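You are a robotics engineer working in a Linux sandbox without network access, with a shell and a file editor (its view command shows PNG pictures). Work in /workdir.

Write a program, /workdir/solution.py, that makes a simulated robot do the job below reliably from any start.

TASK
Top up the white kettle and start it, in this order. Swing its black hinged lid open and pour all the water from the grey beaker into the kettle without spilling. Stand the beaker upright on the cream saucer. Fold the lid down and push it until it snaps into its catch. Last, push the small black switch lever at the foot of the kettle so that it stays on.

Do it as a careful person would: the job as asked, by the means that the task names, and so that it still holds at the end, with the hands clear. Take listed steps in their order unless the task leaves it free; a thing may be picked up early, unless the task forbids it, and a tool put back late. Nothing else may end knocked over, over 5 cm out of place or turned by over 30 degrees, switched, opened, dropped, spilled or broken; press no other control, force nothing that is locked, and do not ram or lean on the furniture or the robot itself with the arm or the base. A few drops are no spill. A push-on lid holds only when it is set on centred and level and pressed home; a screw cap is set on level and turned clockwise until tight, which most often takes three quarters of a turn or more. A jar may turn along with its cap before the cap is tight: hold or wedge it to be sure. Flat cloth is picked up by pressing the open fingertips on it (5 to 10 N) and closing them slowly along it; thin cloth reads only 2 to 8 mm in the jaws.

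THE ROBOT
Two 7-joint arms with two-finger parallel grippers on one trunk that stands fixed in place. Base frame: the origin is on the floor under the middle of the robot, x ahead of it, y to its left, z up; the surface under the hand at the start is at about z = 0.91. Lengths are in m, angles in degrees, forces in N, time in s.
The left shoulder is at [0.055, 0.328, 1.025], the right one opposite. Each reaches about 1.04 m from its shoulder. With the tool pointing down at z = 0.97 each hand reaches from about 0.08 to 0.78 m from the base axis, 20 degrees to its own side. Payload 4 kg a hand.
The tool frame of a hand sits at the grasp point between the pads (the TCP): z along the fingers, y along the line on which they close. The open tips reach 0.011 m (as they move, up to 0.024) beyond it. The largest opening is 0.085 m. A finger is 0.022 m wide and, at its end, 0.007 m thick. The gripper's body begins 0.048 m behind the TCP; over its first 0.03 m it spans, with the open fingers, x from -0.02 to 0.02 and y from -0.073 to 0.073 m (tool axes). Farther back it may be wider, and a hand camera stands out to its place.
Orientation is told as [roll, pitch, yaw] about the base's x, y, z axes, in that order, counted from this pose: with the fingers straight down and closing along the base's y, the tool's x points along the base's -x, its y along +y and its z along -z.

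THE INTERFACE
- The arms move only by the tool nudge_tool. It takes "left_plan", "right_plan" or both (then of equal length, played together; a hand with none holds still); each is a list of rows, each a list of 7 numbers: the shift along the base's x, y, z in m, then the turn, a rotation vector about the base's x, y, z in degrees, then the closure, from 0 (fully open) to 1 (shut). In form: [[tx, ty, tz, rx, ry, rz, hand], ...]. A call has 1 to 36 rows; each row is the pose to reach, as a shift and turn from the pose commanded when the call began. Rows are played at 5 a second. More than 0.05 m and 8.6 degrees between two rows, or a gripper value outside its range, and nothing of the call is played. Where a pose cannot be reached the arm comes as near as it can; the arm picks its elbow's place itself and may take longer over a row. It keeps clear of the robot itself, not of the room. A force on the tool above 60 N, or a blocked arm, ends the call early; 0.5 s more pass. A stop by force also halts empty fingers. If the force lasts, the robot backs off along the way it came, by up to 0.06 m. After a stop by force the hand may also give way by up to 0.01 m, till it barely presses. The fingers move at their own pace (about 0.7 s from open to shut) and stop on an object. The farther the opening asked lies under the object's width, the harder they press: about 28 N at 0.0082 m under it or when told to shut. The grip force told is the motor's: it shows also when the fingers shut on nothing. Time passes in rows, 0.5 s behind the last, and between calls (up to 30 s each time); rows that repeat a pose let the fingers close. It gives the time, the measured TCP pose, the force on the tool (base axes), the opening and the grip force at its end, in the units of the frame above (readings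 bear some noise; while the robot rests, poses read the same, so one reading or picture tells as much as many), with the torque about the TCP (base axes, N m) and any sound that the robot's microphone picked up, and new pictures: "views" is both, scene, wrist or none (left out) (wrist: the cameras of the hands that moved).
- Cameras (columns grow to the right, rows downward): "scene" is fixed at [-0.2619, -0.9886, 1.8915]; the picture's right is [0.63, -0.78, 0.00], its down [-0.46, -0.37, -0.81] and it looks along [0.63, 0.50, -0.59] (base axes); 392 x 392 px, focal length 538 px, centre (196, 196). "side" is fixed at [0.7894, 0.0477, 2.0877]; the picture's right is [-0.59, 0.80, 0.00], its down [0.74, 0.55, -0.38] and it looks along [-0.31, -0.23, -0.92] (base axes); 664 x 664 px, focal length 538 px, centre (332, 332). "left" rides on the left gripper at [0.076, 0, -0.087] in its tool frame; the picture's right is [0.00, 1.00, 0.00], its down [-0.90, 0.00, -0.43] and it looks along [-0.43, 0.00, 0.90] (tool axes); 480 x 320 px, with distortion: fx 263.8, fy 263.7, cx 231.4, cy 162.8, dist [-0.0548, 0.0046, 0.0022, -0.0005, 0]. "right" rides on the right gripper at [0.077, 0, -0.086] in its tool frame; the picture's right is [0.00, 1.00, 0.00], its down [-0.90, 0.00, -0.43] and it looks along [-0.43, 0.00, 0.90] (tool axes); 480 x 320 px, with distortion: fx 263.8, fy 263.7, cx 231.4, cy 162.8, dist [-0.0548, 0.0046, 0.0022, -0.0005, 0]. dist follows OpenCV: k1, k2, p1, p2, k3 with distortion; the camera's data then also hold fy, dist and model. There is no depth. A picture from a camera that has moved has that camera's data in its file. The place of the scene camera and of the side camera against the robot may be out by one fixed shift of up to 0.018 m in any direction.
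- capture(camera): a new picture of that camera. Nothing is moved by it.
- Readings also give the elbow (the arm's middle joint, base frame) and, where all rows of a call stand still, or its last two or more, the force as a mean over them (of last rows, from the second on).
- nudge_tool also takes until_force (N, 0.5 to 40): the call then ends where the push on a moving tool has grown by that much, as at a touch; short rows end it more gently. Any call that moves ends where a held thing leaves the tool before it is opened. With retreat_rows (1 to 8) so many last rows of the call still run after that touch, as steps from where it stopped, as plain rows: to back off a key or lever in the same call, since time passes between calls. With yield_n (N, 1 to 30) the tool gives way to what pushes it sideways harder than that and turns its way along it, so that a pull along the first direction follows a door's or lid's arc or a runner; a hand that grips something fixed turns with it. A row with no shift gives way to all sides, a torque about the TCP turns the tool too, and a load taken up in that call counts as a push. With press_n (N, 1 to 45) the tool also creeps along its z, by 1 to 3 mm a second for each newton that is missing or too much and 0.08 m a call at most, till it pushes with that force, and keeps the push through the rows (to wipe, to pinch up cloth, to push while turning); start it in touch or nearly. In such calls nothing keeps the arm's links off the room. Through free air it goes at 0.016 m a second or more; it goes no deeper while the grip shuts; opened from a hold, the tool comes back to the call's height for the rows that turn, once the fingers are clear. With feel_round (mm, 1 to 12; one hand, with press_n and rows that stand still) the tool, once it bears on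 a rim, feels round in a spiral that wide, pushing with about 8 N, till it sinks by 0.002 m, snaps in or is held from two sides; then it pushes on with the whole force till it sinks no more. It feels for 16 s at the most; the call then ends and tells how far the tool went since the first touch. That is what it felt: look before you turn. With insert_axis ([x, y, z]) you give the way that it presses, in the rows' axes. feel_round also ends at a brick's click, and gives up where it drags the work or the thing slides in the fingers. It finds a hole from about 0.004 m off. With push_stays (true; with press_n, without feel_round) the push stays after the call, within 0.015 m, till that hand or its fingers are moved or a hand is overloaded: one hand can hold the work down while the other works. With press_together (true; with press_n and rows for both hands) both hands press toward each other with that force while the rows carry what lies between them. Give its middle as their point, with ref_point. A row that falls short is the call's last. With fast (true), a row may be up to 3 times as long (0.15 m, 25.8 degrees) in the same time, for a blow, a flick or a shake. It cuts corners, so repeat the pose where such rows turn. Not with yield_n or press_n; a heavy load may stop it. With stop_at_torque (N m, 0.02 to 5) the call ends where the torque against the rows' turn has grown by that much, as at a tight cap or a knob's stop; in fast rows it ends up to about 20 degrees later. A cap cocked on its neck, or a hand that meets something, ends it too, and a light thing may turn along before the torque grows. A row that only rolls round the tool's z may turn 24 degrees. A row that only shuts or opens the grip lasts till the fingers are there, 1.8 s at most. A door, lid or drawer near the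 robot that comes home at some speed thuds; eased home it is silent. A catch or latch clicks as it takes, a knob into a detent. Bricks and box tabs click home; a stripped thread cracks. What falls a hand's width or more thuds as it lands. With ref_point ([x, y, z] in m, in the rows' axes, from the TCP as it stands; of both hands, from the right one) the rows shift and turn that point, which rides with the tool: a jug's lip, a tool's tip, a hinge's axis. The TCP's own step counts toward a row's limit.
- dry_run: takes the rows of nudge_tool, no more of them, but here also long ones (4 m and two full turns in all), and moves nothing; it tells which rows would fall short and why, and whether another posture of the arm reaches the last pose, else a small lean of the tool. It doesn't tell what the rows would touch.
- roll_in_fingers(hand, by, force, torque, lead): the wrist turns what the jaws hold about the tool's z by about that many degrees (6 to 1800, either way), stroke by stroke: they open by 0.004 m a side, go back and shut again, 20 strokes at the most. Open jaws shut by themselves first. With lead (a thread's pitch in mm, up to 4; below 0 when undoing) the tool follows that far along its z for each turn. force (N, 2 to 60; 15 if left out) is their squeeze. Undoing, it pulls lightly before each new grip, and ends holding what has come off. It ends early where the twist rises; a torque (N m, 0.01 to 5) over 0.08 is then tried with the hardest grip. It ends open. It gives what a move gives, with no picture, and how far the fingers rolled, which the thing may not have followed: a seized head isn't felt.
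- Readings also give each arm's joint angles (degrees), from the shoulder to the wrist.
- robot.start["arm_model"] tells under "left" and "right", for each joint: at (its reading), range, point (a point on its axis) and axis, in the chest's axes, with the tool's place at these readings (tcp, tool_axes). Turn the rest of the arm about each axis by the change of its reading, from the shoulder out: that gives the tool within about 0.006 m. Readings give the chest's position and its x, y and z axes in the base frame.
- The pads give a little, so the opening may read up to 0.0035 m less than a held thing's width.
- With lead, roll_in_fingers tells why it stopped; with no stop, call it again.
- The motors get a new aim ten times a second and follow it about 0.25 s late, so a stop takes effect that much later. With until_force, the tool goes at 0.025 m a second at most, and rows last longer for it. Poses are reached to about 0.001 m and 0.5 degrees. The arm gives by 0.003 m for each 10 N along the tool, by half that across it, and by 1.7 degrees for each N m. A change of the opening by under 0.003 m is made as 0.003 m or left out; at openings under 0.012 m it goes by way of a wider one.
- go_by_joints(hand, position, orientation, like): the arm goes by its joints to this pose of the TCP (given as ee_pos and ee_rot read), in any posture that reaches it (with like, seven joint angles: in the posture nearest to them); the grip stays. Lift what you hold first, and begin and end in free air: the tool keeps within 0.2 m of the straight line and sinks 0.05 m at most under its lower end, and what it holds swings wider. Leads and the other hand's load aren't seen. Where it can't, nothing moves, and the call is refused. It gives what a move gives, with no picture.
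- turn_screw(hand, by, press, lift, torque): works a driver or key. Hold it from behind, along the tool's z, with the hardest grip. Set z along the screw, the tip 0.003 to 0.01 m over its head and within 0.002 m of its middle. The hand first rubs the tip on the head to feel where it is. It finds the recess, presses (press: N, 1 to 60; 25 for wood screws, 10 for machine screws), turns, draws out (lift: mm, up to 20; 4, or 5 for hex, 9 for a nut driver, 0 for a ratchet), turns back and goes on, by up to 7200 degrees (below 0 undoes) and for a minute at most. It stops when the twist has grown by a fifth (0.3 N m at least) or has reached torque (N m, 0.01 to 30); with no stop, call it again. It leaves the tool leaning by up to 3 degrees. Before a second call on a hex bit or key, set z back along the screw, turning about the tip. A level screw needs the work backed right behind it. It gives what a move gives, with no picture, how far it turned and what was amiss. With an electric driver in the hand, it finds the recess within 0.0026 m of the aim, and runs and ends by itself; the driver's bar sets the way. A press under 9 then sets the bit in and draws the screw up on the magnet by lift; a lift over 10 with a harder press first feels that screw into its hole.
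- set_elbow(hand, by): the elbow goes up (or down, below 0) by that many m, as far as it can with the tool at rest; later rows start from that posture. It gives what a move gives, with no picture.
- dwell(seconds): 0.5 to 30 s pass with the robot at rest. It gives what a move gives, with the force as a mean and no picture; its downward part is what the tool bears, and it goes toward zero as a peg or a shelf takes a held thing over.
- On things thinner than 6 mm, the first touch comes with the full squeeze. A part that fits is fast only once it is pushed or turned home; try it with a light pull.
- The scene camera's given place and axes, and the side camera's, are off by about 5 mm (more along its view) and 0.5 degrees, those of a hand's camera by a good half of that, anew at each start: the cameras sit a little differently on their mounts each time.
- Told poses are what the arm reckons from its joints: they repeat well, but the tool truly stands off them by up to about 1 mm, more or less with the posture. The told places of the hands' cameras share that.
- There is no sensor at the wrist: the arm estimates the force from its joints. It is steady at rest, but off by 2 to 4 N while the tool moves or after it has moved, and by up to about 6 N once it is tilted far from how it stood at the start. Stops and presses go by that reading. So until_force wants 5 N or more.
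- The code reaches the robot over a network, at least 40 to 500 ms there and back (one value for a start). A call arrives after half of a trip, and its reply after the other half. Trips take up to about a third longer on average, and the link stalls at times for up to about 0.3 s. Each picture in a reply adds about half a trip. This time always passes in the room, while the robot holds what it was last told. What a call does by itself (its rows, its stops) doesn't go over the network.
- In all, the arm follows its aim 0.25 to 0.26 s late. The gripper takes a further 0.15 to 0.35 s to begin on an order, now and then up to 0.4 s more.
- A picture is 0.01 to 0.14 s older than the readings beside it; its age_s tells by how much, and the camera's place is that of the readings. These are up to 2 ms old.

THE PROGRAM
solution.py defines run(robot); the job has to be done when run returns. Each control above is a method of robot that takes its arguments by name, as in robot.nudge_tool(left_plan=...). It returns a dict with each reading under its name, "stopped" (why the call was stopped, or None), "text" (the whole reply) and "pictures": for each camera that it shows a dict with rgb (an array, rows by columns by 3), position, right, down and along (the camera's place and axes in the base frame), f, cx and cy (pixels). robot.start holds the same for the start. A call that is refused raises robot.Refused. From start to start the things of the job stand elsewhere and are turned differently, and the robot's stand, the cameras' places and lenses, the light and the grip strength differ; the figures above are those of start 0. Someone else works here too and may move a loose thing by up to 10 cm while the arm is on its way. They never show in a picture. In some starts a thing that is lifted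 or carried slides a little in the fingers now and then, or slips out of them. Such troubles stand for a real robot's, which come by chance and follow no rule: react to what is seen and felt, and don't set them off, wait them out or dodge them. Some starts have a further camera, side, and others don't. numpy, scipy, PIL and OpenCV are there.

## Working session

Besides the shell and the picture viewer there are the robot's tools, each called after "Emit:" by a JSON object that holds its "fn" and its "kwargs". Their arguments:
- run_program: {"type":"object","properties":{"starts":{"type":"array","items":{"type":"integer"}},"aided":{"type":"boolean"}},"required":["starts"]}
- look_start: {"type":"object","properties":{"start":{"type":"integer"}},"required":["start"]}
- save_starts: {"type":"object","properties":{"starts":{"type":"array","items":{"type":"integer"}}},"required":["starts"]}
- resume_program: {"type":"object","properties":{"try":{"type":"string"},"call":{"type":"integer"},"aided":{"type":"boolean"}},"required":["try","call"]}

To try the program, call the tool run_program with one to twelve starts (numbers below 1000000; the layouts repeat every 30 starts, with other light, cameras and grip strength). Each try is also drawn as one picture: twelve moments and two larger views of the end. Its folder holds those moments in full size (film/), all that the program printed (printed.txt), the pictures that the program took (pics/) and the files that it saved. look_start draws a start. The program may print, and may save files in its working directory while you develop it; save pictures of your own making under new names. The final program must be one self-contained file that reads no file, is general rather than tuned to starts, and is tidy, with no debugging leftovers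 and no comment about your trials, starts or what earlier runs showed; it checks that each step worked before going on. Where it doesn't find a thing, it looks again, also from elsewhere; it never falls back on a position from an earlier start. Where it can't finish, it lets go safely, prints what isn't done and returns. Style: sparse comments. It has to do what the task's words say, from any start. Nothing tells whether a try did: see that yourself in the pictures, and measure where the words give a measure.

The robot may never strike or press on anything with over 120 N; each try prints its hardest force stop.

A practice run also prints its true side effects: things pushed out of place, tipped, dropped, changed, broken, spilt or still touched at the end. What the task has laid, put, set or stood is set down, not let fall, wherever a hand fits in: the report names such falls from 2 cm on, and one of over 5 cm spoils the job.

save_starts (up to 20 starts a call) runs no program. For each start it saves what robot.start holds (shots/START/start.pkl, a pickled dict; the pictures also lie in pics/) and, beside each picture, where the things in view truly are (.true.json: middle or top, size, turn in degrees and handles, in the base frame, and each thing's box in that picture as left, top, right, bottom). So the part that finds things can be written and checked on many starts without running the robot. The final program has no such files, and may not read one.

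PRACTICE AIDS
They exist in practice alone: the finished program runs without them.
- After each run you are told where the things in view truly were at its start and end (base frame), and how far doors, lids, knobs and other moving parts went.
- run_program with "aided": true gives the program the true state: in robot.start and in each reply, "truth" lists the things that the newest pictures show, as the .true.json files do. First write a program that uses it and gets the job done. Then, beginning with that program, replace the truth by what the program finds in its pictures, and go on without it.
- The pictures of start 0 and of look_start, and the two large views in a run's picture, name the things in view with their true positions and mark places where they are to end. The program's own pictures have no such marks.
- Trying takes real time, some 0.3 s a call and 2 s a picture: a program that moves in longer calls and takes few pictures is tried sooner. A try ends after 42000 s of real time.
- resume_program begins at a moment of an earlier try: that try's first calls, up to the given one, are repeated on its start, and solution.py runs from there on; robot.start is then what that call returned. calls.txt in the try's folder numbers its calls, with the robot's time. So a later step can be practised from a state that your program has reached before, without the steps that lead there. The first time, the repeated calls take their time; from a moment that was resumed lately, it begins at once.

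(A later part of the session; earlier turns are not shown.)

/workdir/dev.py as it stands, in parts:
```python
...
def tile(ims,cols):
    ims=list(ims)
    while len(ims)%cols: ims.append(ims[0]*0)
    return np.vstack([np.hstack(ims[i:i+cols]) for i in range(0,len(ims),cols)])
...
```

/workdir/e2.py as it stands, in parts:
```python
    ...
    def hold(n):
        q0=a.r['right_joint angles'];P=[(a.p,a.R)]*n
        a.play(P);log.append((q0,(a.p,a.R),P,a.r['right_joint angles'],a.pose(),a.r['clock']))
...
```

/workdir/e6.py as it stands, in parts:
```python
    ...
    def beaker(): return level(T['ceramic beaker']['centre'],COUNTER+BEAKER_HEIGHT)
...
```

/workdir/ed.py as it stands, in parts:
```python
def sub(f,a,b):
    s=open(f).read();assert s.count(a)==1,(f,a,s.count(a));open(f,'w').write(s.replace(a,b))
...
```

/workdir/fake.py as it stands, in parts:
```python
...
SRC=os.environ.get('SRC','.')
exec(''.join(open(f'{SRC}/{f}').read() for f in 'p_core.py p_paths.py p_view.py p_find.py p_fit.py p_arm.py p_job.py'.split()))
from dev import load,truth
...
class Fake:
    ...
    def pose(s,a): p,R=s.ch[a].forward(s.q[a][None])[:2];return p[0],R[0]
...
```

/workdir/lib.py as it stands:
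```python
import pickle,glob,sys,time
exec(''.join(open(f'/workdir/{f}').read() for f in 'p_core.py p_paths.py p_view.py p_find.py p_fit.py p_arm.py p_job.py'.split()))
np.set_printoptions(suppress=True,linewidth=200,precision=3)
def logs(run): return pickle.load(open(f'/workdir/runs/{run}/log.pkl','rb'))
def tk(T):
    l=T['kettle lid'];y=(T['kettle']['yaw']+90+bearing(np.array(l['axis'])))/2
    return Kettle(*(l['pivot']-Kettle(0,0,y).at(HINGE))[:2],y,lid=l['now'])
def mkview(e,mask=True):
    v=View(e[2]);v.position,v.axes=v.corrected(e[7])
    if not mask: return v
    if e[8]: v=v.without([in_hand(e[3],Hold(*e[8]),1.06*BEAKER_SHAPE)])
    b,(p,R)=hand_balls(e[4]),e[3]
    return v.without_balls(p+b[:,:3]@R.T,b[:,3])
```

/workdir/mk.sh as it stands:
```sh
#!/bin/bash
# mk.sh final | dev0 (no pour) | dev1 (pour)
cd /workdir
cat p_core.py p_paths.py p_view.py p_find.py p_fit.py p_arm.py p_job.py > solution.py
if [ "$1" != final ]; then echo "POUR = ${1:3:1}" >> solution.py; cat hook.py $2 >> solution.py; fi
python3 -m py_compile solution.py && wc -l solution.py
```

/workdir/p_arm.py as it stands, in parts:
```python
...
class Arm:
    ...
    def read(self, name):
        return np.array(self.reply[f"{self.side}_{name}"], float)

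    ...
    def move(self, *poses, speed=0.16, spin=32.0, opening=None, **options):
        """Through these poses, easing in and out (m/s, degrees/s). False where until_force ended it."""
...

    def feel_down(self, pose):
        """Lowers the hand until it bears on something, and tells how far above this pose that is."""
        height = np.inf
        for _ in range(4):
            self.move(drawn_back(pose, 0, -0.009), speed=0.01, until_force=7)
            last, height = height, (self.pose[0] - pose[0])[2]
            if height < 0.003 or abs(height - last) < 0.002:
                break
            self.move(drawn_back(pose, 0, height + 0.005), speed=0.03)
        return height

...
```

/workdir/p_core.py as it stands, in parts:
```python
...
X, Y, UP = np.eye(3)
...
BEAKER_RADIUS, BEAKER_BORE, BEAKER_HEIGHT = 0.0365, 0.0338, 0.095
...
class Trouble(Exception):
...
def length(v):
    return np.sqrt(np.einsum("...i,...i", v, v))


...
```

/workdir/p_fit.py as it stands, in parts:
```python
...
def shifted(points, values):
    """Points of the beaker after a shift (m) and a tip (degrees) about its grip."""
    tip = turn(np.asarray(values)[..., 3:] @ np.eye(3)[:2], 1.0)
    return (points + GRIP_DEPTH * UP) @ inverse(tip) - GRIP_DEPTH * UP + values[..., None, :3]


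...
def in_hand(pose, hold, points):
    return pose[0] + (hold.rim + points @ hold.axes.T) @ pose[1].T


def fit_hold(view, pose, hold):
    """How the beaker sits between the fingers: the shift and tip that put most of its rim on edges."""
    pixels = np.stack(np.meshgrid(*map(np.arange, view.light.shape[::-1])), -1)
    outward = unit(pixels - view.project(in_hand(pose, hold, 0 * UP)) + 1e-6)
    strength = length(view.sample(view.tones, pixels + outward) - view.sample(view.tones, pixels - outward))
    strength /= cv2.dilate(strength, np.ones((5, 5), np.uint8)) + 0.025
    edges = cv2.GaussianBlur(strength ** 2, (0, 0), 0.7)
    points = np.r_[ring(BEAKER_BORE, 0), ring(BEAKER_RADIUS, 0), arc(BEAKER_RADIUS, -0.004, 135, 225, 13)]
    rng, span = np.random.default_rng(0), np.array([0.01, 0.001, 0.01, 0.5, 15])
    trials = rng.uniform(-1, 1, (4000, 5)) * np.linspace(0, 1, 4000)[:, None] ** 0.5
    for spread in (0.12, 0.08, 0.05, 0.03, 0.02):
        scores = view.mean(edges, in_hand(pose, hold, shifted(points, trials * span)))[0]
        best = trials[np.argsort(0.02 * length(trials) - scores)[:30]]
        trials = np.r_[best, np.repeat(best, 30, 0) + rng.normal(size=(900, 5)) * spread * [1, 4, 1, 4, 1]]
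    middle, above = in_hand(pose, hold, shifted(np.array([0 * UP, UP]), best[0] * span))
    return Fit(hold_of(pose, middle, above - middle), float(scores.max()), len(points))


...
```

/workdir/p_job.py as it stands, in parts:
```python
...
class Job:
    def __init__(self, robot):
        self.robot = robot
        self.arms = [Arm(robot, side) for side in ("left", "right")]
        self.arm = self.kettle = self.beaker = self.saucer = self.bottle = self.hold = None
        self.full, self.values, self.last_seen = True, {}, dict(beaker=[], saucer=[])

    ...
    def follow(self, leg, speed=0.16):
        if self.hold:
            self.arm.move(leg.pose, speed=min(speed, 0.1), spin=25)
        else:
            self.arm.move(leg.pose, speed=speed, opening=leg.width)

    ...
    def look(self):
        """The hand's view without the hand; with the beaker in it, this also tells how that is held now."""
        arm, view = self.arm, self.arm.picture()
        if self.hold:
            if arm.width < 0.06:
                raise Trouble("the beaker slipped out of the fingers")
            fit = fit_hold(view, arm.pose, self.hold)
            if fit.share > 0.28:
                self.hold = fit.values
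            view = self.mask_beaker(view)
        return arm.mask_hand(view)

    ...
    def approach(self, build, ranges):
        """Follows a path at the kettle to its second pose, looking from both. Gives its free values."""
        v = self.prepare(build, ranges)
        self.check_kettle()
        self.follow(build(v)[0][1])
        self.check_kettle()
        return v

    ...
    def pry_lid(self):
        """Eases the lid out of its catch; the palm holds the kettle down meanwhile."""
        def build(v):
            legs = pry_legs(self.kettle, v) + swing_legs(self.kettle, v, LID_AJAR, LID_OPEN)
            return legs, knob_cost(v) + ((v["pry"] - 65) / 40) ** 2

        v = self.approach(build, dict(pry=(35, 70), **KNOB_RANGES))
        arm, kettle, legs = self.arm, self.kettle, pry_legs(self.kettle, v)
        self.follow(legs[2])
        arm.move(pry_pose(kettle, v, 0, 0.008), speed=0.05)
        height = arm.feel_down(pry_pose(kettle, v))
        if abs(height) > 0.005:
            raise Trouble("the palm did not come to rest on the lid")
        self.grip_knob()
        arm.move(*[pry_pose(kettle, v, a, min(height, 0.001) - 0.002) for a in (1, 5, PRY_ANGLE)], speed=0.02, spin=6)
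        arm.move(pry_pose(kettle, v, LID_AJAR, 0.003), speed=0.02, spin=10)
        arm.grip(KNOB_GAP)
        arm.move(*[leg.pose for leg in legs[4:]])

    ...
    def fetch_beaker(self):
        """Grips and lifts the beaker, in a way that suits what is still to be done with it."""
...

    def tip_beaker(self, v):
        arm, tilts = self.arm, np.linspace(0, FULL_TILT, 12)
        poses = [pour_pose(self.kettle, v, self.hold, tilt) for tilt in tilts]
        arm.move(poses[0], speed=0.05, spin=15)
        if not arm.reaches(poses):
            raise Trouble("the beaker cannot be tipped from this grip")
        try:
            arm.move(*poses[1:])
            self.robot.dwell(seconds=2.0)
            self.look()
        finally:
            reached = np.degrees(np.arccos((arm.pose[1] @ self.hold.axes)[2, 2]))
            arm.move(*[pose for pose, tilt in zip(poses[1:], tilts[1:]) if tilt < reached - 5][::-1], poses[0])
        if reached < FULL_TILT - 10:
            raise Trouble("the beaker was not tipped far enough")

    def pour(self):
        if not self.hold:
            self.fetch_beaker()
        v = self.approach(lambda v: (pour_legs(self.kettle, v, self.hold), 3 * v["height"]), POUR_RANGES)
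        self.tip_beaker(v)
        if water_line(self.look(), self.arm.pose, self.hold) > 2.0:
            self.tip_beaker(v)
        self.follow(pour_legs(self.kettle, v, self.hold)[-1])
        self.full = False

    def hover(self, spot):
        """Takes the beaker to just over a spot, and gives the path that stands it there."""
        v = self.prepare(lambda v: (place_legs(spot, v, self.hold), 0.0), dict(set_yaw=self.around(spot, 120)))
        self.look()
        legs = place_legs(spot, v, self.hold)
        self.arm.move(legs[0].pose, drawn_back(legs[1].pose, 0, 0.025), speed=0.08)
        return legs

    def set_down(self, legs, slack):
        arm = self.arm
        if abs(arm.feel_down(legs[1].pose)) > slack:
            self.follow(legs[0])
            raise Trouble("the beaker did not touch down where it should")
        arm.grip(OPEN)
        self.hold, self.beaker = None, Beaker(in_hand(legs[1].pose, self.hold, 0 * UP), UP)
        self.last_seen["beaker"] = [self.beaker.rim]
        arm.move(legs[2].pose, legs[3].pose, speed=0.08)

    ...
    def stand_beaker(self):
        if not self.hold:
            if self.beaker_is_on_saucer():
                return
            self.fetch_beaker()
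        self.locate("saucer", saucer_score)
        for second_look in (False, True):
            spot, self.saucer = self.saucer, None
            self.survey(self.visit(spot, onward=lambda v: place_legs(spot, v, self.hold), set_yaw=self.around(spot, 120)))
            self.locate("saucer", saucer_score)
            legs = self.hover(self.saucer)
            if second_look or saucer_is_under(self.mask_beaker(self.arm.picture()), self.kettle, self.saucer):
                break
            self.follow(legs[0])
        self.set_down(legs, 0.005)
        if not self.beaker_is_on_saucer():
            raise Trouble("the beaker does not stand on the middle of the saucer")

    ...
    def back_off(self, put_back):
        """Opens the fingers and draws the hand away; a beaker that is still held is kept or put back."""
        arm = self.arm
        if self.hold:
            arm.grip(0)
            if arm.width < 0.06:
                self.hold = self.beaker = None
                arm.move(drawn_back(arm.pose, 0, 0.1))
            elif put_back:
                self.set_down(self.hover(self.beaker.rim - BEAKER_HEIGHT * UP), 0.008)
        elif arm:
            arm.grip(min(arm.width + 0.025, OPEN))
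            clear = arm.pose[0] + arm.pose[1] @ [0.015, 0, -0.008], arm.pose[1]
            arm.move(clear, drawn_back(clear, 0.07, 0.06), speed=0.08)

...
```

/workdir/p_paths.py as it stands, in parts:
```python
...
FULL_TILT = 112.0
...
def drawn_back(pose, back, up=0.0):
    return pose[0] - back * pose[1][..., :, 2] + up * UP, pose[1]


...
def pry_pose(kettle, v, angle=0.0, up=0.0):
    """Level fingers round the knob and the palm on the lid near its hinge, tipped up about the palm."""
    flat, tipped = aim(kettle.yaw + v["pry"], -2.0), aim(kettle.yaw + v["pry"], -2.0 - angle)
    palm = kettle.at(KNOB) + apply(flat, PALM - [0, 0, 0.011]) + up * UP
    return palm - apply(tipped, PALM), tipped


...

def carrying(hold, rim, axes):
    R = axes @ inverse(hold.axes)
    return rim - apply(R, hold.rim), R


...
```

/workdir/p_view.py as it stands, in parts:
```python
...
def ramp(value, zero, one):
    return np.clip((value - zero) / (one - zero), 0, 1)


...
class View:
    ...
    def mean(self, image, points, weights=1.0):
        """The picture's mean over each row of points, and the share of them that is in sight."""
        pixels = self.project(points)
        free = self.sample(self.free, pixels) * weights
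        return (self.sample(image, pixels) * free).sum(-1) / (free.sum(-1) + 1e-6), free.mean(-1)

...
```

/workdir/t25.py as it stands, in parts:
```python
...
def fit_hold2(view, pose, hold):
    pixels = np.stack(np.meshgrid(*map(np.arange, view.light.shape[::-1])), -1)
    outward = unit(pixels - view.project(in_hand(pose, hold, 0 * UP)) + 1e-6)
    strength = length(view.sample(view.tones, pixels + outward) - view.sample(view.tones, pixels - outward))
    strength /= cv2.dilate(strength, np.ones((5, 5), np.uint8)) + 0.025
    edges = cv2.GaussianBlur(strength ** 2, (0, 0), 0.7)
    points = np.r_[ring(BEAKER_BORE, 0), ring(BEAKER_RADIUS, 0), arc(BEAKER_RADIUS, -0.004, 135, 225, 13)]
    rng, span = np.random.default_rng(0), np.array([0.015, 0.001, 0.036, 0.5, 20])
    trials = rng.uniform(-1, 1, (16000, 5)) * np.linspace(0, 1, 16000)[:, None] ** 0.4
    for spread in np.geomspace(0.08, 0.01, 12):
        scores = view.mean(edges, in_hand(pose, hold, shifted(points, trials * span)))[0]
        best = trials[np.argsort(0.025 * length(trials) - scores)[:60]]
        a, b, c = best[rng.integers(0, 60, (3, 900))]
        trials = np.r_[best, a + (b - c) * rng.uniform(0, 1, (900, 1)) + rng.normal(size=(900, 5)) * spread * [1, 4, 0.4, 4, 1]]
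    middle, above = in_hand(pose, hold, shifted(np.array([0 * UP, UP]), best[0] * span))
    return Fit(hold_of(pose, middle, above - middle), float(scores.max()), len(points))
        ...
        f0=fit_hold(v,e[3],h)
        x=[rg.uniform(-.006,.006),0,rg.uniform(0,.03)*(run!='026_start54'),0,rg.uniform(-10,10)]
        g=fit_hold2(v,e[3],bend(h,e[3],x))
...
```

```bash
cd /workdir; export OMP_NUM_THREADS=1 OPENBLAS_NUM_THREADS=1; python3 - <<'EOF'
s=open('t25.py').read()
a=s.index("    rng, span =");b=s.index("    middle, above =")
s=s[:a]+'''    rng, span = np.random.default_rng(0), np.array([0.012, 0.001, 0.036, 0.5, 16])
    trials = rng.uniform(-1, 1, (24000, 5)) ** [3, 1, 1, 1, 3]
    for spread in np.geomspace(0.06, 0.01, 10):
        scores, seen = view.mean(edges, in_hand(pose, hold, shifted(points, trials * span)))
        scores *= ramp(seen, 0, 0.6)
        best = trials[np.argsort(0.025 * length(trials) - scores)[:60]]
        strides = (rng.permutation(np.tile(best, (15, 1))) - np.tile(best, (15, 1))) * rng.uniform(-1, 1, (900, 1)) ** 3
        trials = np.r_[best, np.tile(best, (15, 1)) + strides + rng.normal(size=(900, 5)) * spread * [1, 4, 0.4, 4, 1]]
'''+s[b:]
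s=s.replace("x=[rg.uniform(-.006,.006),0,rg.uniform(0,.03)*(run!='026_start54'),0,rg.uniform(-10,10)]","x=[rg.uniform(-.004,.004),0,rg.uniform(0,.03)*(run!='026_start54'),0,rg.uniform(-6,6)]")
open('t25.py','w').write(s)
EOF
python3 t25.py runs/026_start4* runs/026_start5* runs/019_* runs/025_start43
```

```text
026_start45 13 pour/tip_beaker/look [1.55 9.08 7.26 0.64 1.94 1.81 0.34 0.34 0.34 0.38] [0.    0.    0.003 0.    1.482]
026_start48 15 nd_beaker/visit/look [ 0.85  0.89 52.24  0.31  0.27  5.6   0.36  0.36  0.28  0.34] [0.003 0.    0.027 0.    1.924]
026_start53 13 pour/tip_beaker/look [ 2.47  2.44 12.21  0.13  0.17  4.05  0.33  0.33  0.29  0.36] [0.001 0.    0.021 0.    0.258]
026_start53 15 nd_beaker/visit/look [ 0.91  0.84 11.26  0.07  0.07  6.89  0.35  0.35  0.28  0.37] [-0.002  0.     0.03   0.     3.1  ]
026_start54 30 nd_beaker/visit/look [20.08  3.88  3.24  0.99  1.99  0.84  0.25  0.3   0.3   0.61] [0.002 0.    0.    0.    1.339]
026_start54 33 te_kettle/visit/look [25.81  5.1   1.57  0.34  1.24  1.42  0.25  0.28  0.28  0.36] [0.001 0.    0.    0.    5.424]
026_start54 35 nd_beaker/hover/look [25.51  5.42  6.11  3.62  4.49  5.7   0.22  0.26  0.26  0.36] [ 0.002  0.     0.     0.    -4.39 ]
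026_start54 40 nd_beaker/hover/look [25.17 12.36 12.6   3.99  8.64  8.96  0.21  0.26  0.26  0.32] [ 0.003  0.     0.     0.    -5.729]
026_start55 13 pour/tip_beaker/look [ 3.46  3.97 15.58  0.92  0.44  4.59  0.31  0.3   0.3   0.38] [ 0.003  0.     0.009  0.    -5.742]
019_start35 10 ch/check_kettle/look [1.46 1.6  4.28 0.56 0.62 2.21 0.34 0.34 0.26 0.37] [-0.002  0.     0.017  0.     3.665]
145
[[ 0.113  0.14   0.184  0.003  0.005  0.01   0.206  0.258  0.232  0.32 ]
 [ 0.346  0.343  0.338  0.074  0.055  0.073  0.214  0.286  0.245  0.329]
 [ 0.956  0.863  0.902  0.47   0.429  0.441  0.344  0.347  0.322  0.377]
 [24.974  2.39   2.475  4.087  1.137  1.48   0.386  0.387  0.369  0.504]
 [30.305  7.472 14.269  9.622  3.549  6.369  0.425  0.425  0.42   0.694]
 [32.061 12.36  52.236 12.559  8.641  8.962  0.459  0.46   0.459  0.715]]
```

```bash
cd /workdir; export OMP_NUM_THREADS=1 OPENBLAS_NUM_THREADS=1; cp p_job.py p_job.bak; python3 - <<'EOF'
from ed import *
s=open('p_fit.py').read()
a=s.index("    rng, span = np.random.default_rng(0)");b=s.index("    middle, above = in_hand(pose, hold, shifted(np.array")
s=s[:a]+'''    rng, span = np.random.default_rng(0), np.array([0.012, 0.001, 0.036, 0.5, 16])
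    trials = rng.uniform(-1, 1, (24000, 5)) ** [3, 1, 1, 1, 3]
    for spread in np.geomspace(0.06, 0.01, 10):
        scores, seen = view.mean(edges, in_hand(pose, hold, shifted(points, trials * span)))
        scores *= ramp(seen, 0, 0.6)
        best = trials[np.argsort(0.025 * length(trials) - scores)[:60]]
        parents = np.tile(best, (15, 1))
        strides = (rng.permutation(parents) - parents) * rng.uniform(-1, 1, (len(parents), 1)) ** 3
        trials = np.r_[best, parents + strides + rng.normal(size=parents.shape) * spread * [1, 4, 0.4, 4, 1]]
'''+s[b:]
open('p_fit.py','w').write(s)

sub('p_paths.py','''def carrying(hold, rim, axes):''','''def near_the_rim(hold):
    """The fingers are too high on the beaker to keep it safe and to stay out of the water's way."""
    return hold.rim @ hold.axes[:, 2] < 0.018


def carrying(hold, rim, axes):''')

sub('p_arm.py','''    def feel_down(self, pose):
        """Lowers the hand until it bears on something, and tells how far above this pose that is."""
        height = np.inf
        for _ in range(4):
            self.move(drawn_back(pose, 0, -0.009), speed=0.01, until_force=7)
            last, height = height, (self.pose[0] - pose[0])[2]
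            if height < 0.003 or abs(height - last) < 0.002:
                break''','''    def feel_down(self, pose, deepest):
        """Lowers the hand until it bears on something, and tells how far above this pose that is."""
        height = np.inf
        for _ in range(4):
            self.move(drawn_back(pose, 0, -deepest), speed=0.01, until_force=7)
            last, height = height, (self.pose[0] - pose[0])[2]
            if abs(height) < 0.003 or abs(height - last) < 0.002:
                break''')
sub('p_job.py','arm.feel_down(pry_pose(kettle, v))','arm.feel_down(pry_pose(kettle, v), 0.009)')
sub('p_job.py','if fit.share > 0.28:','if fit.share > 0.27:')
sub('p_job.py','''        self.full, self.values, self.last_seen = True, {}, dict(beaker=[], saucer=[])''','''        self.full, self.touched_early = True, False
        self.values, self.last_seen = {}, dict(beaker=[], saucer=[])''')
sub('p_job.py','''    def tip_beaker(self, v):
        arm, tilts = self.arm, np.linspace(0, FULL_TILT, 12)
''','''    def check_hold(self):
        if near_the_rim(self.hold):
            raise Trouble("the beaker has slid in the fingers")

    def tip_beaker(self, v):
        self.check_hold()
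        arm, tilts = self.arm, np.linspace(0, FULL_TILT, 12)
''')
sub('p_job.py','''            self.fetch_beaker()
        v = self.approach(lambda v: (pour_legs''','''            self.fetch_beaker()
        self.check_hold()
        v = self.approach(lambda v: (pour_legs''')
sub('p_job.py','''    def set_down(self, legs, slack):
        arm = self.arm
        if abs(arm.feel_down(legs[1].pose)) > slack:
            self.follow(legs[0])
            raise Trouble("the beaker did not touch down where it should")
''','''    def set_down(self, legs):
        """Lets go once the beaker bears on something; an early touch is believed only after a second look."""
        arm = self.arm
        height = arm.feel_down(legs[1].pose, 0.03)
        self.touched_early = height > 0.006 and not self.touched_early
        if self.touched_early or height < -0.027:
            self.follow(legs[0])
            raise Trouble("the beaker did not touch down where it should")
''')
sub('p_job.py','self.set_down(legs, 0.005)','self.set_down(legs)')
sub('p_job.py','''            elif put_back:
                self.set_down(self.hover(self.beaker.rim - BEAKER_HEIGHT * UP), 0.008)''','''            elif put_back or near_the_rim(self.hold):
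                self.set_down(self.hover(self.beaker.rim - BEAKER_HEIGHT * UP))''')
EOF
cat faultB.py; sed -n 1,80p fake.py
```

```text
DONE = set(); FR = None
def once(tag):
    global FR
    if FR is None: FR = np.random.default_rng(int(np.asarray(JOB.robot.start['pictures']['scene']['rgb']).sum()))
    if tag in DONE: return False
    DONE.add(tag); return True
_fo = Job.follow
def fo(j, leg, speed=0.16):
    a = j.arm
    if j.hold and caller().endswith('fetch_beaker'):
        if once('out'):
            a.move(drawn_back(a.pose, 0, 0.01)); a.grip(OPEN); a.move(drawn_back(a.pose, 0, 0.05)); a.grip(0); note('INJECT slip out', a.width)
            raise Trouble('left the tool')
        if once('slide'):
            a.move(drawn_back(a.pose, 0, FR.uniform(0.008, 0.014))); a.grip(0.08); a.grip(0); note('INJECT slide')
    return _fo(j, leg, speed)
Job.follow = fo
def _hv(j, r, spot):
    a = j.arm
    if 'stand_beaker' in caller() and once('drop'):
        a.move(drawn_back(a.pose, 0, -0.013)); a.grip(OPEN); a.move(drawn_back(a.pose, 0, 0.05)); a.grip(0); note('INJECT drop', a.width)
        raise Trouble('left the tool')
wrap(Job, 'hover', after=_hv)
_fv = Job.fixed_views
def fv(j):
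    j.robot.start['pictures'].pop('side', None)
    if once('blind'): note('INJECT blind'); vs = list(_fv(j)); [v.free.fill(0) for v in vs]; return iter(vs)
    return _fv(j)
Job.fixed_views = fv
"""kinematic replay of the job with true places: python3 fake.py seed starts..."""
import sys,time,os
SRC=os.environ.get('SRC','.')
exec(''.join(open(f'{SRC}/{f}').read() for f in 'p_core.py p_paths.py p_view.py p_find.py p_fit.py p_arm.py p_job.py'.split()))
from dev import load,truth
np.set_printoptions(suppress=True,linewidth=200,precision=2)
VERB=int(os.environ.get('VERB',0))
class Fake:
    class Refused(Exception): pass
    def __init__(s,st): s.start=st;s.ch={a:Chain(st,a) for a in('left','right')};s.q={a:s.ch[a].rest.copy() for a in s.ch};s.w={a:OPEN for a in s.ch};s.reposts=0;s.rng=np.random.default_rng(1)
    def pose(s,a): p,R=s.ch[a].forward(s.q[a][None])[:2];return p[0],R[0]
    def rep(s):
        r=dict(stopped=None,text='')
        for a in s.ch:
            p,R=s.pose(a);r[a+'_ee_pos']=p;r[a+'_ee_rot']=Rotation.from_matrix(R@FINGERS_DOWN).as_euler('xyz',degrees=True);r[a+'_joint angles']=np.degrees(s.q[a]);r[a+'_grip_width']=s.w[a]
        return r
    def nudge_tool(s,left_plan=None,right_plan=None,**o):
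        a='left' if left_plan else 'right';rows=np.array(left_plan or right_plan);p,R=s.pose(a);assert len(rows)<=36
        d=np.diff(np.r_[rows[:1]*0,rows],axis=0);assert length(d[:,:3]).max()<=0.05
        for r in rows: s.q[a]=s.ch[a].follow(s.q[a][None],(p+r[:3],(turn(r[3:6],1.0)@R)[None]),4)[0][0]
        s.w[a]=OPEN*(1-rows[-1,6]) or (0.0235 if JOB.phase=='lid' else 0.0716)
        return s.rep()
    def go_by_joints(s,hand,position,orientation,like):
        R=Rotation.from_euler('xyz',orientation,degrees=True).as_matrix()@FINGERS_DOWN;s.reposts+=1
        s.q[hand]=s.ch[hand].follow((np.radians(like)+s.rng.normal(size=7)*0.08)[None],(np.array(position),R[None]),10)[0][0];return s.rep()
    def dwell(s,seconds): return s.rep()
    def dry_run(s,**k): return dict(text='')
class J(Job):
    phase='lid';seen=False
    def look(s): return True
    def check_kettle(s): pass
    def see_lid(s):
        if s.arm.clicks: s.kettle.lid=0.
    def survey(s,v):
        s.bottle=s.K.at([.05,-.217,0])
        if s.seen and v:
            s.saucer=s.S
            if not s.hold: s.beaker=s.B
    def kettle_guesses(s): yield s.kettle or s.K
    def fixed_views(s): return []
    def locate(s,*a): s.seen=True;s.phase='beaker';Job.locate(s,*a)
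    def set_down(s,spot,*a): Job.set_down(s,spot,*a);s.B=s.beaker
    def pry_lid(s): Job.pry_lid(s);s.kettle.lid=3.
    def shut_lid(s): s.phase='lid';Job.shut_lid(s)
    def prepare(s,*a,**k):
        n=s.robot.reposts
        try: return Job.prepare(s,*a,**k)
        finally:
            f=sys._getframe(1);name=f.f_code.co_name if f.f_code.co_name!='approach' else f.f_back.f_code.co_name
            s.rec.append((name,DIRECT[-1],s.robot.reposts-n))
            if VERB: print('   ',name,'cost %.2f worst %.2f'%(DIRECT[-1].cost,DIRECT[-1].worst),DIRECT[-1].why,{k:round(float(v),3 if abs(v)<1 else 0) for k,v in DIRECT[-1].values.items()},np.degrees(s.arm.joints).round().astype(int),'repost'*(s.robot.reposts-n))
saucer_is_under=lambda *a:True;Arm.picture=lambda a:None;J.mask_beaker=lambda *a:None
measure_kettle=lambda v,g:g;water_line=lambda *a:0;lamp_is_lit=lambda *a:True
def fd(a,pose): a.move(pose);return 0.
def ph(a,pose,t): a.move(pose);a.clicks+=1
Arm.feel_down=fd;Arm.push_home=ph
DIRECT=[];_b=Search.best
def best(s,build,ranges,now,*a,repost=False):
    r=_b(s,build,ranges,now,*a,repost=repost)
    if not repost: DIRECT.append(r)
    if VERB>1: print('       ','repost' if repost else 'direct','%.2f %.2f'%(r.cost,r.worst),r.why,np.degrees(r.joints).round().astype(int))
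    return r
Search.best=best
def _ti(s,*a): Exception.__init__(s,*a);JOB.tr.append(a[0])
Trouble.__init__=_ti
def one(n,seed):
    global JOB,RANDOM
    RANDOM=np.random.default_rng(seed*100+n);st=load(n);T=truth(n);f=Fake(st);f.start={**st,**f.rep()};JOB=j=J(f);j.rec=[];j.tr=[];l=T['kettle lid'];t0=time.time()
    j.K=Kettle(*l['centre'][:2],bearing(np.array(l['axis'])));b=level(T['ceramic beaker']['centre'],COUNTER+BEAKER_HEIGHT);j.S=level(T['saucer']['centre'],SAUCER_WELL)
    if seed>=100:
        rng=np.random.default_rng(seed*100+n)
        while True:
            db,ds=[rng.uniform(.05,.1)*heading(rng.uniform(0,360))*(seed%2==i) for i in(0,1)];lb,ls=(b+db-j.K.origin)@j.K.axes,(j.S+ds-j.K.origin)@j.K.axes
            if length(level(lb-ls,0))>.12 and length(level(lb,0))>.17 and length(level(ls,0))>.2 and -.41<lb[0]<0 and -.3<lb[1]<.07 and -.38<ls[0] and -.27<ls[1]<.06 and length(level(lb-[.06,-.217,0],0))>.09: break
        b=b+db;j.S=j.S+ds
    j.B=Beaker(b,UP)
    ok=all(not j.attempt(s) for s in(j.open_lid,j.pour,j.stand_beaker,j.shut_lid,j.switch_on))
    print(n,'OK' if ok else 'FAIL','t%.0f'%(time.time()-t0),'rep',f.reposts,' '.join(f"{a[:5]}:{p.worst:.2f}{p.why[:5].replace(' ','') if p.worst<.5 else ''}"+(f"({p.values['pry']:.0f})" if 'pry' in p.values else '') for a,p,r in j.rec if p.worst<.7 or a in('pry_lid','fetch_beaker','pour')),*j.tr,flush=True)
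if __name__=='__main__':
    for n in map(int,sys.argv[2:]): one(n,int(sys.argv[1]))
```

```bash
cd /workdir; export OMP_NUM_THREADS=1 OPENBLAS_NUM_THREADS=1; sed -i 's/^def fd(a,pose): /def fd(a,pose,d): /' fake.py; python3 fake.py 1 24 3; ./mk.sh dev1
```

```text
24 OK t32 rep 4 pry_l:0.78(65) fetch:0.87 pour:0.90 switc:0.58
3 OK t30 rep 4 pry_l:0.44joint(47) swing:0.61 fetch:0.53 pour:0.53 visit:0.63 hover:0.64 switc:0.56
1584 solution.py
```

Emit:
{"fn": "run_program", "kwargs": {"starts": [54,56,57,58,59,60], "aided": true}}

```text
start 54: the program ran to its end; ended at 232 s after 100 calls; force stops 0; side effects: none; picture: runs/027_start54/film.png
truly, at the start (base frame, m): kettle lid middle [0.796, -0.492, 1.125], turned to -0.0 degrees (shut 0.0, open 82.0); ceramic beaker middle [0.536, -0.3, 0.958], turned 136.0 degrees; kettle middle [0.775, -0.512, 1.024], turned -135.0 degrees; saucer middle [0.679, -0.352, 0.92], turned 44.0 degrees; kettle switch middle [0.69, -0.46, 0.948], turned to 0.0 degrees (shut 0.0, open 14.0); handkerchief middle [0.349, 0.467, 0.88], its own corners [[0.355, 0.331, 0.88], [0.483, 0.468, 0.88], [0.345, 0.596, 0.881], [0.218, 0.459, 0.881]], 100% lying open; linen napkin middle [0.548, 0.265, 0.88], its own corners [[0.548, 0.067, 0.88], [0.746, 0.265, 0.88], [0.548, 0.463, 0.88], [0.35, 0.265, 0.88]], 100% lying open; ironing board middle [0.562, 0.251, 0.439], turned 135.0 degrees; top drawer middle [0.589, -0.423, 0.78], slid to 0.0 (shut 0.0, open 0.475)
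truly, at the end (base frame, m): kettle lid middle [0.796, -0.491, 1.125], turned to -0.0 degrees (shut 0.0, open 82.0); ceramic beaker middle [0.68, -0.352, 0.964], turned 156.0 degrees; kettle middle [0.777, -0.511, 1.024], turned -133.0 degrees; saucer middle [0.679, -0.352, 0.92], turned 44.0 degrees; kettle switch middle [0.691, -0.462, 0.939], turned to 14.0 degrees (shut 0.0, open 14.0); lid middle [0.686, -0.686, 1.12], turned -135.0 degrees; handkerchief middle [0.349, 0.467, 0.88], its own corners [[0.355, 0.331, 0.88], [0.483, 0.468, 0.88], [0.345, 0.596, 0.881], [0.218, 0.459, 0.881]], 100% lying open; linen napkin middle [0.548, 0.265, 0.88], its own corners [[0.548, 0.067, 0.88], [0.746, 0.265, 0.88], [0.548, 0.463, 0.88], [0.35, 0.265, 0.88]], 100% lying open; water bottle middle [0.686, -0.686, 1.016], turned -135.0 degrees; tea box middle [0.691, -0.617, 1.473], turned -138.0 degrees; kettle base middle [0.798, -0.489, 0.921], turned -135.0 degrees; tea box middle [0.791, -0.516, 1.473], turned -135.0 degrees; ironing board middle [0.562, 0.251, 0.439], turned 135.0 degrees; tea box middle [0.59, -0.717, 1.473], turned -136.0 degrees; top drawer middle [0.589, -0.423, 0.78], slid to 0.0 (shut 0.0, open 0.475); kettle plug middle [0.967, -0.571, 1.1], turned -135.0 degrees
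truly, parts that move: kettle lid turns from 0 (shut) to 82 (open) degrees: -0 at the start, -0 to 81.9 on the way, -0 at the end; kettle switch turns from 0 (shut) to 14 (open) degrees: 0 at the start, 0 to 14 on the way, 14 at the end; top drawer slides from 0 (shut) to 475 (open) mm: 0 at the start, 0 to 0 on the way, 0 at the end; iron heat dial turns from 0 (shut) to 270 (open) degrees: 0 at the start, 0 to 0 on the way, 0 at the end; second drawer slides from 0 (shut) to 475 (open) mm: 0 at the start, 0 to 0 on the way, 0 at the end
Done: the kettle is topped up, shut and on, and the beaker stands on the saucer.
clock | 231.8 | real 721

start 56: the program ran to its end; ended at 243 s after 100 calls; force stops 0; side effects: none; picture: runs/027_start56/film.png
truly, at the start (base frame, m): kettle lid middle [0.796, -0.492, 1.125], turned to -0.0 degrees (shut 0.0, open 82.0); ceramic beaker middle [0.489, -0.464, 0.958], turned -171.0 degrees; kettle middle [0.775, -0.512, 1.024], turned -135.0 degrees; saucer middle [0.581, -0.226, 0.92], turned -165.0 degrees; kettle switch middle [0.69, -0.46, 0.948], turned to 0.0 degrees (shut 0.0, open 14.0); handkerchief middle [0.349, 0.467, 0.88], its own corners [[0.355, 0.331, 0.88], [0.483, 0.468, 0.88], [0.345, 0.596, 0.881], [0.218, 0.459, 0.881]], 100% lying open; linen napkin middle [0.548, 0.265, 0.88], its own corners [[0.548, 0.067, 0.88], [0.746, 0.265, 0.88], [0.548, 0.463, 0.88], [0.35, 0.265, 0.88]], 100% lying open; ironing board middle [0.562, 0.251, 0.439], turned 135.0 degrees; top drawer middle [0.589, -0.423, 0.78], slid to 0.0 (shut 0.0, open 0.475)
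truly, at the end (base frame, m): kettle lid middle [0.795, -0.491, 1.125], turned to -0.0 degrees (shut 0.0, open 82.0); ceramic beaker middle [0.581, -0.226, 0.964], turned -151.0 degrees; kettle middle [0.776, -0.511, 1.024], turned -132.0 degrees; saucer middle [0.581, -0.226, 0.92], turned -165.0 degrees; kettle switch middle [0.69, -0.464, 0.939], turned to 14.0 degrees (shut 0.0, open 14.0); handkerchief middle [0.349, 0.467, 0.88], its own corners [[0.355, 0.331, 0.88], [0.483, 0.468, 0.88], [0.345, 0.596, 0.881], [0.218, 0.459, 0.881]], 100% lying open; lid middle [0.686, -0.686, 1.12], turned -135.0 degrees; linen napkin middle [0.548, 0.265, 0.88], its own corners [[0.548, 0.067, 0.88], [0.746, 0.265, 0.88], [0.548, 0.463, 0.88], [0.35, 0.265, 0.88]], 100% lying open; tea box middle [0.791, -0.516, 1.473], turned -135.0 degrees; tea box middle [0.691, -0.617, 1.473], turned -138.0 degrees; water bottle middle [0.686, -0.686, 1.016], turned -135.0 degrees; kettle base middle [0.798, -0.489, 0.921], turned -135.0 degrees; ironing board middle [0.562, 0.251, 0.439], turned 135.0 degrees; tea box middle [0.89, -0.417, 1.473], turned -134.0 degrees; tea box middle [0.59, -0.717, 1.473], turned -136.0 degrees; kettle plug middle [0.967, -0.571, 1.1], turned -135.0 degrees
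truly, parts that move: kettle lid turns from 0 (shut) to 82 (open) degrees: -0 at the start, -0 to 82 on the way, -0 at the end; kettle switch turns from 0 (shut) to 14 (open) degrees: 0 at the start, 0 to 14 on the way, 14 at the end; top drawer slides from 0 (shut) to 475 (open) mm: 0 at the start, 0 to 0 on the way, 0 at the end; second drawer slides from 0 (shut) to 475 (open) mm: 0 at the start, 0 to 0 on the way, 0 at the end; iron heat dial turns from 0 (shut) to 270 (open) degrees: 0 at the start, 0 to 0 on the way, 0 at the end
Done: the kettle is topped up, shut and on, and the beaker stands on the saucer.
clock | 242.8 | real 769

start 57: the program crashed; ended at 118 s after 39 calls; force stops 0; side effects: none; picture: runs/027_start57/film.png
truly, at the start (base frame, m): kettle lid middle [0.831, -0.527, 1.125], turned to -0.0 degrees (shut 0.0, open 82.0); ceramic beaker middle [0.585, -0.6, 0.958], turned 27.0 degrees; kettle middle [0.811, -0.547, 1.024], turned -135.0 degrees; saucer middle [0.622, -0.26, 0.92], turned -24.0 degrees; kettle switch middle [0.725, -0.496, 0.948], turned to 0.0 degrees (shut 0.0, open 14.0); handkerchief middle [0.385, 0.431, 0.88], its own corners [[0.391, 0.295, 0.88], [0.518, 0.433, 0.88], [0.38, 0.561, 0.881], [0.254, 0.424, 0.881]], 100% lying open; linen napkin middle [0.583, 0.23, 0.88], its own corners [[0.583, 0.032, 0.88], [0.781, 0.23, 0.88], [0.583, 0.428, 0.88], [0.385, 0.23, 0.88]], 100% lying open; ironing board middle [0.598, 0.216, 0.439], turned 135.0 degrees; top drawer middle [0.624, -0.459, 0.78], slid to 0.0 (shut 0.0, open 0.475)
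truly, at the end (base frame, m): kettle lid middle [0.799, -0.561, 1.182], turned to 81.8 degrees (shut 0.0, open 82.0); ceramic beaker middle [0.585, -0.6, 0.958], turned 27.0 degrees; kettle middle [0.814, -0.544, 1.024], turned -133.0 degrees; saucer middle [0.622, -0.26, 0.92], turned -24.0 degrees; kettle switch middle [0.727, -0.497, 0.948], turned to 0.0 degrees (shut 0.0, open 14.0); top drawer middle [0.624, -0.459, 0.78], slid to 0.0 (shut 0.0, open 0.475); water bottle middle [0.721, -0.721, 1.016], turned -135.0 degrees; handkerchief middle [0.385, 0.431, 0.88], its own corners [[0.391, 0.295, 0.88], [0.518, 0.433, 0.88], [0.38, 0.561, 0.881], [0.254, 0.424, 0.881]], 100% lying open; lid middle [0.721, -0.721, 1.12], turned -135.0 degrees; kettle base middle [0.833, -0.525, 0.921], turned -135.0 degrees; linen napkin middle [0.583, 0.23, 0.88], its own corners [[0.583, 0.032, 0.88], [0.781, 0.23, 0.88], [0.583, 0.428, 0.88], [0.385, 0.23, 0.88]], 100% lying open; plug middle [0.612, -0.889, 0.926], turned -135.0 degrees; second drawer middle [0.624, -0.459, 0.637], slid to 0.0 (shut 0.0, open 0.475); ironing board middle [0.598, 0.216, 0.439], turned 135.0 degrees; kettle cord middle [0.964, -0.592, 0.961]
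truly, parts that move: kettle lid turns from 0 (shut) to 82 (open) degrees: -0 at the start, -0 to 82 on the way, 81.8 at the end; kettle switch turns from 0 (shut) to 14 (open) degrees: 0 at the start, 0 to 0 on the way, 0 at the end; top drawer slides from 0 (shut) to 475 (open) mm: 0 at the start, 0 to 0 on the way, 0 at the end; tap spout turns from 0 (shut) to 60 (open) degrees: 0 at the start, 0 to 0 on the way, 0 at the end; second drawer slides from 0 (shut) to 475 (open) mm: 0 at the start, 0 to 0 on the way, 0 at the end
clock | 117.4 | real 216
Traceback (most recent call last):
  File "solution.py", line 1581, in run
    try: _run(robot)
         ~~~~^^^^^^^
  File "solution.py", line 1484, in run
    trouble = job.attempt(step)
  File "solution.py", line 1471, in attempt
    return step()
  File "solution.py", line 1519, in g
    r = f(self, *a, **k)
  File "solution.py", line 1377, in pour
    self.fetch_beaker()
    ~~~~~~~~~~~~~~~~~^^
  File "solution.py", line 1519, in g
    r = f(self, *a, **k)
  File "solution.py", line 1341, in fetch_beaker
    self.survey(self.look())
    ~~~~~~~~~~~^^^^^^^^^^^^^
  File "solution.py", line 1519, in g
    r = f(self, *a, **k)
  File "solution.py", line 1177, in survey
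    saucer = find_saucer(view.without(others), self.kettle, self.last_seen["saucer"])
  File "solution.py", line 935, in find_saucer
    fit = fit_saucer(view, spot)
  File "solution.py", line 895, in fit_saucer
    fit = fit_rings(view, place, [SAUCER_SHAPE], [False], [0.01, 0.01, 0.001], reach, 0.015)
  File "solution.py", line 835, in fit_rings
    return best_fit(view, trace, np.zeros(len(spread)), spread, reach, faint)
  File "solution.py", line 606, in best_fit
    fits.append(fit_edges(view, trace, guess, spread, reaches, faint))
                ~~~~~~~~~^^^^^^^^^^^^^^^^^^^^^^^^^^^^^^^^^^^^^^^^^^^^
  File "solution.py", line 584, in fit_edges
    pixels, normals, rising = trace(values)
                              ~~~~~^^^^^^^^
  File "solution.py", line 832, in trace
    keep = view.in_sight(view.project(place(points, values)), normals)
  File "solution.py", line 564, in in_sight
    return np.minimum(self.sample(self.free, pixels + 2 * normals), self.sample(self.free, pixels - 2 * normals)) > 0.99
                      ~~~~~~~~~~~^^^^^^^^^^^^^^^^^^^^^^^^^^^^^^^^^
  File "solution.py", line 504, in sample
    flat = pixels.reshape(len(pixels), -1, 2).astype(np.float32)
           ~~~~~~~~~~~~~~^^^^^^^^^^^^^^^^^^^^
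ValueError: cannot reshape array of size 0 into shape (0,newaxis,2)

start 58: the program ran to its end; ended at 242 s after 101 calls; force stops 0; side effects: none; picture: runs/027_start58/film.png
truly, at the start (base frame, m): kettle lid middle [0.796, -0.492, 1.125], turned to -0.0 degrees (shut 0.0, open 82.0); ceramic beaker middle [0.358, -0.373, 0.958], turned 22.0 degrees; kettle middle [0.775, -0.512, 1.024], turned -135.0 degrees; saucer middle [0.597, -0.253, 0.92], turned -9.0 degrees; kettle switch middle [0.69, -0.46, 0.948], turned to 0.0 degrees (shut 0.0, open 14.0); handkerchief middle [0.349, 0.467, 0.88], its own corners [[0.355, 0.331, 0.88], [0.483, 0.468, 0.88], [0.345, 0.596, 0.881], [0.218, 0.459, 0.881]], 100% lying open; linen napkin middle [0.548, 0.265, 0.88], its own corners [[0.548, 0.067, 0.88], [0.746, 0.265, 0.88], [0.548, 0.463, 0.88], [0.35, 0.265, 0.88]], 100% lying open; ironing board middle [0.562, 0.251, 0.439], turned 135.0 degrees; top drawer middle [0.589, -0.423, 0.78], slid to 0.0 (shut 0.0, open 0.475)
truly, at the end (base frame, m): kettle lid middle [0.797, -0.49, 1.125], turned to -0.0 degrees (shut 0.0, open 82.0); ceramic beaker middle [0.597, -0.252, 0.964], turned 53.0 degrees; kettle middle [0.778, -0.51, 1.024], turned -133.0 degrees; saucer middle [0.597, -0.253, 0.92], turned -10.0 degrees; kettle switch middle [0.692, -0.462, 0.939], turned to 14.0 degrees (shut 0.0, open 14.0); handkerchief middle [0.349, 0.467, 0.88], its own corners [[0.355, 0.331, 0.88], [0.483, 0.468, 0.88], [0.345, 0.596, 0.881], [0.218, 0.459, 0.881]], 100% lying open; lid middle [0.686, -0.686, 1.12], turned -135.0 degrees; linen napkin middle [0.548, 0.265, 0.88], its own corners [[0.548, 0.067, 0.88], [0.746, 0.265, 0.88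], [0.548, 0.463, 0.88], [0.35, 0.265, 0.88]], 100% lying open; water bottle middle [0.686, -0.686, 1.016], turned -135.0 degrees; tea box middle [0.691, -0.617, 1.473], turned -138.0 degrees; tea box middle [0.791, -0.516, 1.473], turned -135.0 degrees; kettle base middle [0.798, -0.489, 0.921], turned -135.0 degrees; ironing board middle [0.562, 0.251, 0.439], turned 135.0 degrees; tea box middle [0.59, -0.717, 1.473], turned -136.0 degrees; tea box middle [0.89, -0.417, 1.473], turned -134.0 degrees; top drawer middle [0.589, -0.423, 0.78], slid to 0.0 (shut 0.0, open 0.475)
truly, parts that move: kettle lid turns from 0 (shut) to 82 (open) degrees: -0 at the start, -0 to 81.8 on the way, -0 at the end; kettle switch turns from 0 (shut) to 14 (open) degrees: 0 at the start, 0 to 14 on the way, 14 at the end; top drawer slides from 0 (shut) to 475 (open) mm: 0 at the start, 0 to 0 on the way, 0 at the end; second drawer slides from 0 (shut) to 475 (open) mm: 0 at the start, 0 to 0 on the way, 0 at the end; iron heat dial turns from 0 (shut) to 270 (open) degrees: 0 at the start, 0 to 0 on the way, 0 at the end
Done: the kettle is topped up, shut and on, and the beaker stands on the saucer.
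clock | 242.0 | real 751

start 59: the program ran to its end; ended at 273 s after 107 calls; force stops 0; side effects: none; picture: runs/027_start59/film.png
truly, at the start (base frame, m): kettle lid middle [0.76, -0.527, 1.125], turned to -0.0 degrees (shut 0.0, open 82.0); ceramic beaker middle [0.541, -0.268, 0.958], turned 40.0 degrees; kettle middle [0.74, -0.547, 1.024], turned -135.0 degrees; saucer middle [0.66, -0.363, 0.92], turned 54.0 degrees; kettle switch middle [0.655, -0.496, 0.948], turned to 0.0 degrees (shut 0.0, open 14.0); handkerchief middle [0.314, 0.431, 0.88], its own corners [[0.32, 0.295, 0.88], [0.447, 0.433, 0.88], [0.31, 0.561, 0.881], [0.183, 0.424, 0.881]], 100% lying open; linen napkin middle [0.513, 0.23, 0.88], its own corners [[0.513, 0.032, 0.88], [0.711, 0.23, 0.88], [0.513, 0.428, 0.88], [0.315, 0.23, 0.88]], 100% lying open; ironing board middle [0.527, 0.216, 0.439], turned 135.0 degrees; top drawer middle [0.554, -0.459, 0.78], slid to 0.0 (shut 0.0, open 0.475)
truly, at the end (base frame, m): kettle lid middle [0.76, -0.525, 1.125], turned to -0.0 degrees (shut 0.0, open 82.0); ceramic beaker middle [0.662, -0.363, 0.964], turned 171.0 degrees; kettle middle [0.741, -0.545, 1.024], turned -133.0 degrees; saucer middle [0.66, -0.363, 0.92], turned 54.0 degrees; kettle switch middle [0.655, -0.497, 0.939], turned to 14.0 degrees (shut 0.0, open 14.0); handkerchief middle [0.314, 0.431, 0.88], its own corners [[0.32, 0.295, 0.88], [0.447, 0.433, 0.88], [0.31, 0.561, 0.881], [0.183, 0.424, 0.881]], 100% lying open; lid middle [0.651, -0.721, 1.12], turned -135.0 degrees; linen napkin middle [0.513, 0.23, 0.88], its own corners [[0.513, 0.032, 0.88], [0.711, 0.23, 0.88], [0.513, 0.428, 0.88], [0.315, 0.23, 0.88]], 100%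 lying open; water bottle middle [0.651, -0.721, 1.016], turned -135.0 degrees; tea box middle [0.655, -0.652, 1.473], turned -138.0 degrees; tea box middle [0.756, -0.552, 1.473], turned -135.0 degrees; kettle base middle [0.762, -0.525, 0.921], turned -135.0 degrees; ironing board middle [0.527, 0.216, 0.439], turned 135.0 degrees; tea box middle [0.555, -0.752, 1.473], turned -136.0 degrees; top drawer middle [0.554, -0.459, 0.78], slid to 0.0 (shut 0.0, open 0.475); tea box middle [0.855, -0.452, 1.473], turned -134.0 degrees
truly, parts that move: kettle lid turns from 0 (shut) to 82 (open) degrees: -0 at the start, -0 to 82 on the way, -0 at the end; kettle switch turns from 0 (shut) to 14 (open) degrees: 0 at the start, 0 to 14 on the way, 14 at the end; top drawer slides from 0 (shut) to 475 (open) mm: 0 at the start, 0 to 0 on the way, 0 at the end; iron heat dial turns from 0 (shut) to 270 (open) degrees: 0 at the start, 0 to 0 on the way, 0 at the end; second drawer slides from 0 (shut) to 475 (open) mm: 0 at the start, 0 to 0 on the way, 0 at the end
Done: the kettle is topped up, shut and on, and the beaker stands on the saucer.
clock | 272.8 | real 817 | saucer under False

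start 60: the program ran to its end; ended at 259 s after 107 calls; force stops 0; side effects: none; picture: runs/027_start60/film.png
truly, at the start (base frame, m): kettle lid middle [0.796, -0.492, 1.125], turned to -0.0 degrees (shut 0.0, open 82.0); ceramic beaker middle [0.395, -0.364, 0.958], turned -43.0 degrees; kettle middle [0.775, -0.512, 1.024], turned -135.0 degrees; saucer middle [0.581, -0.307, 0.92], turned -72.0 degrees; kettle switch middle [0.69, -0.46, 0.948], turned to 0.0 degrees (shut 0.0, open 14.0); handkerchief middle [0.349, 0.467, 0.88], its own corners [[0.355, 0.331, 0.88], [0.483, 0.468, 0.88], [0.345, 0.596, 0.881], [0.218, 0.459, 0.881]], 100% lying open; linen napkin middle [0.548, 0.265, 0.88], its own corners [[0.548, 0.067, 0.88], [0.746, 0.265, 0.88], [0.548, 0.463, 0.88], [0.35, 0.265, 0.88]], 100% lying open; ironing board middle [0.562, 0.251, 0.439], turned 135.0 degrees; top drawer middle [0.589, -0.423, 0.78], slid to 0.0 (shut 0.0, open 0.475)
truly, at the end (base frame, m): kettle lid middle [0.795, -0.49, 1.125], turned to -0.0 degrees (shut 0.0, open 82.0); ceramic beaker middle [0.579, -0.311, 0.964], turned 118.0 degrees; kettle middle [0.775, -0.51, 1.024], turned -134.0 degrees; saucer middle [0.581, -0.307, 0.92], turned -72.0 degrees; kettle switch middle [0.69, -0.461, 0.939], turned to 14.0 degrees (shut 0.0, open 14.0); handkerchief middle [0.349, 0.467, 0.88], its own corners [[0.355, 0.331, 0.88], [0.483, 0.468, 0.88], [0.345, 0.596, 0.881], [0.218, 0.459, 0.881]], 100% lying open; lid middle [0.686, -0.686, 1.12], turned -135.0 degrees; linen napkin middle [0.548, 0.265, 0.88], its own corners [[0.548, 0.067, 0.88], [0.746, 0.265, 0.88], [0.548, 0.463, 0.88], [0.35, 0.265, 0.88]], 100% lying open;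 tea box middle [0.691, -0.617, 1.473], turned -138.0 degrees; tea box middle [0.791, -0.516, 1.473], turned -135.0 degrees; water bottle middle [0.686, -0.686, 1.016], turned -135.0 degrees; kettle base middle [0.798, -0.489, 0.921], turned -135.0 degrees; ironing board middle [0.562, 0.251, 0.439], turned 135.0 degrees; tea box middle [0.59, -0.717, 1.473], turned -136.0 degrees; tea box middle [0.89, -0.417, 1.473], turned -134.0 degrees; kettle plug middle [0.967, -0.571, 1.1], turned -135.0 degrees
truly, parts that move: kettle lid turns from 0 (shut) to 82 (open) degrees: -0 at the start, -0 to 82 on the way, -0 at the end; kettle switch turns from 0 (shut) to 14 (open) degrees: 0 at the start, 0 to 14 on the way, 14 at the end; top drawer slides from 0 (shut) to 475 (open) mm: 0 at the start, 0 to 0 on the way, 0 at the end; second drawer slides from 0 (shut) to 475 (open) mm: 0 at the start, 0 to 0 on the way, 0 at the end; tap spout turns from 0 (shut) to 60 (open) degrees: 0 at the start, 0 to 0 on the way, 0 at the end; iron heat dial turns from 0 (shut) to 270 (open) degrees: 0 at the start, 0 to 0 on the way, 0 at the end
Done: the kettle is topped up, shut and on, and the beaker stands on the saucer.
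clock | 258.3 | real 784 | saucer under False |     repost off by 99 miss 0.000
```

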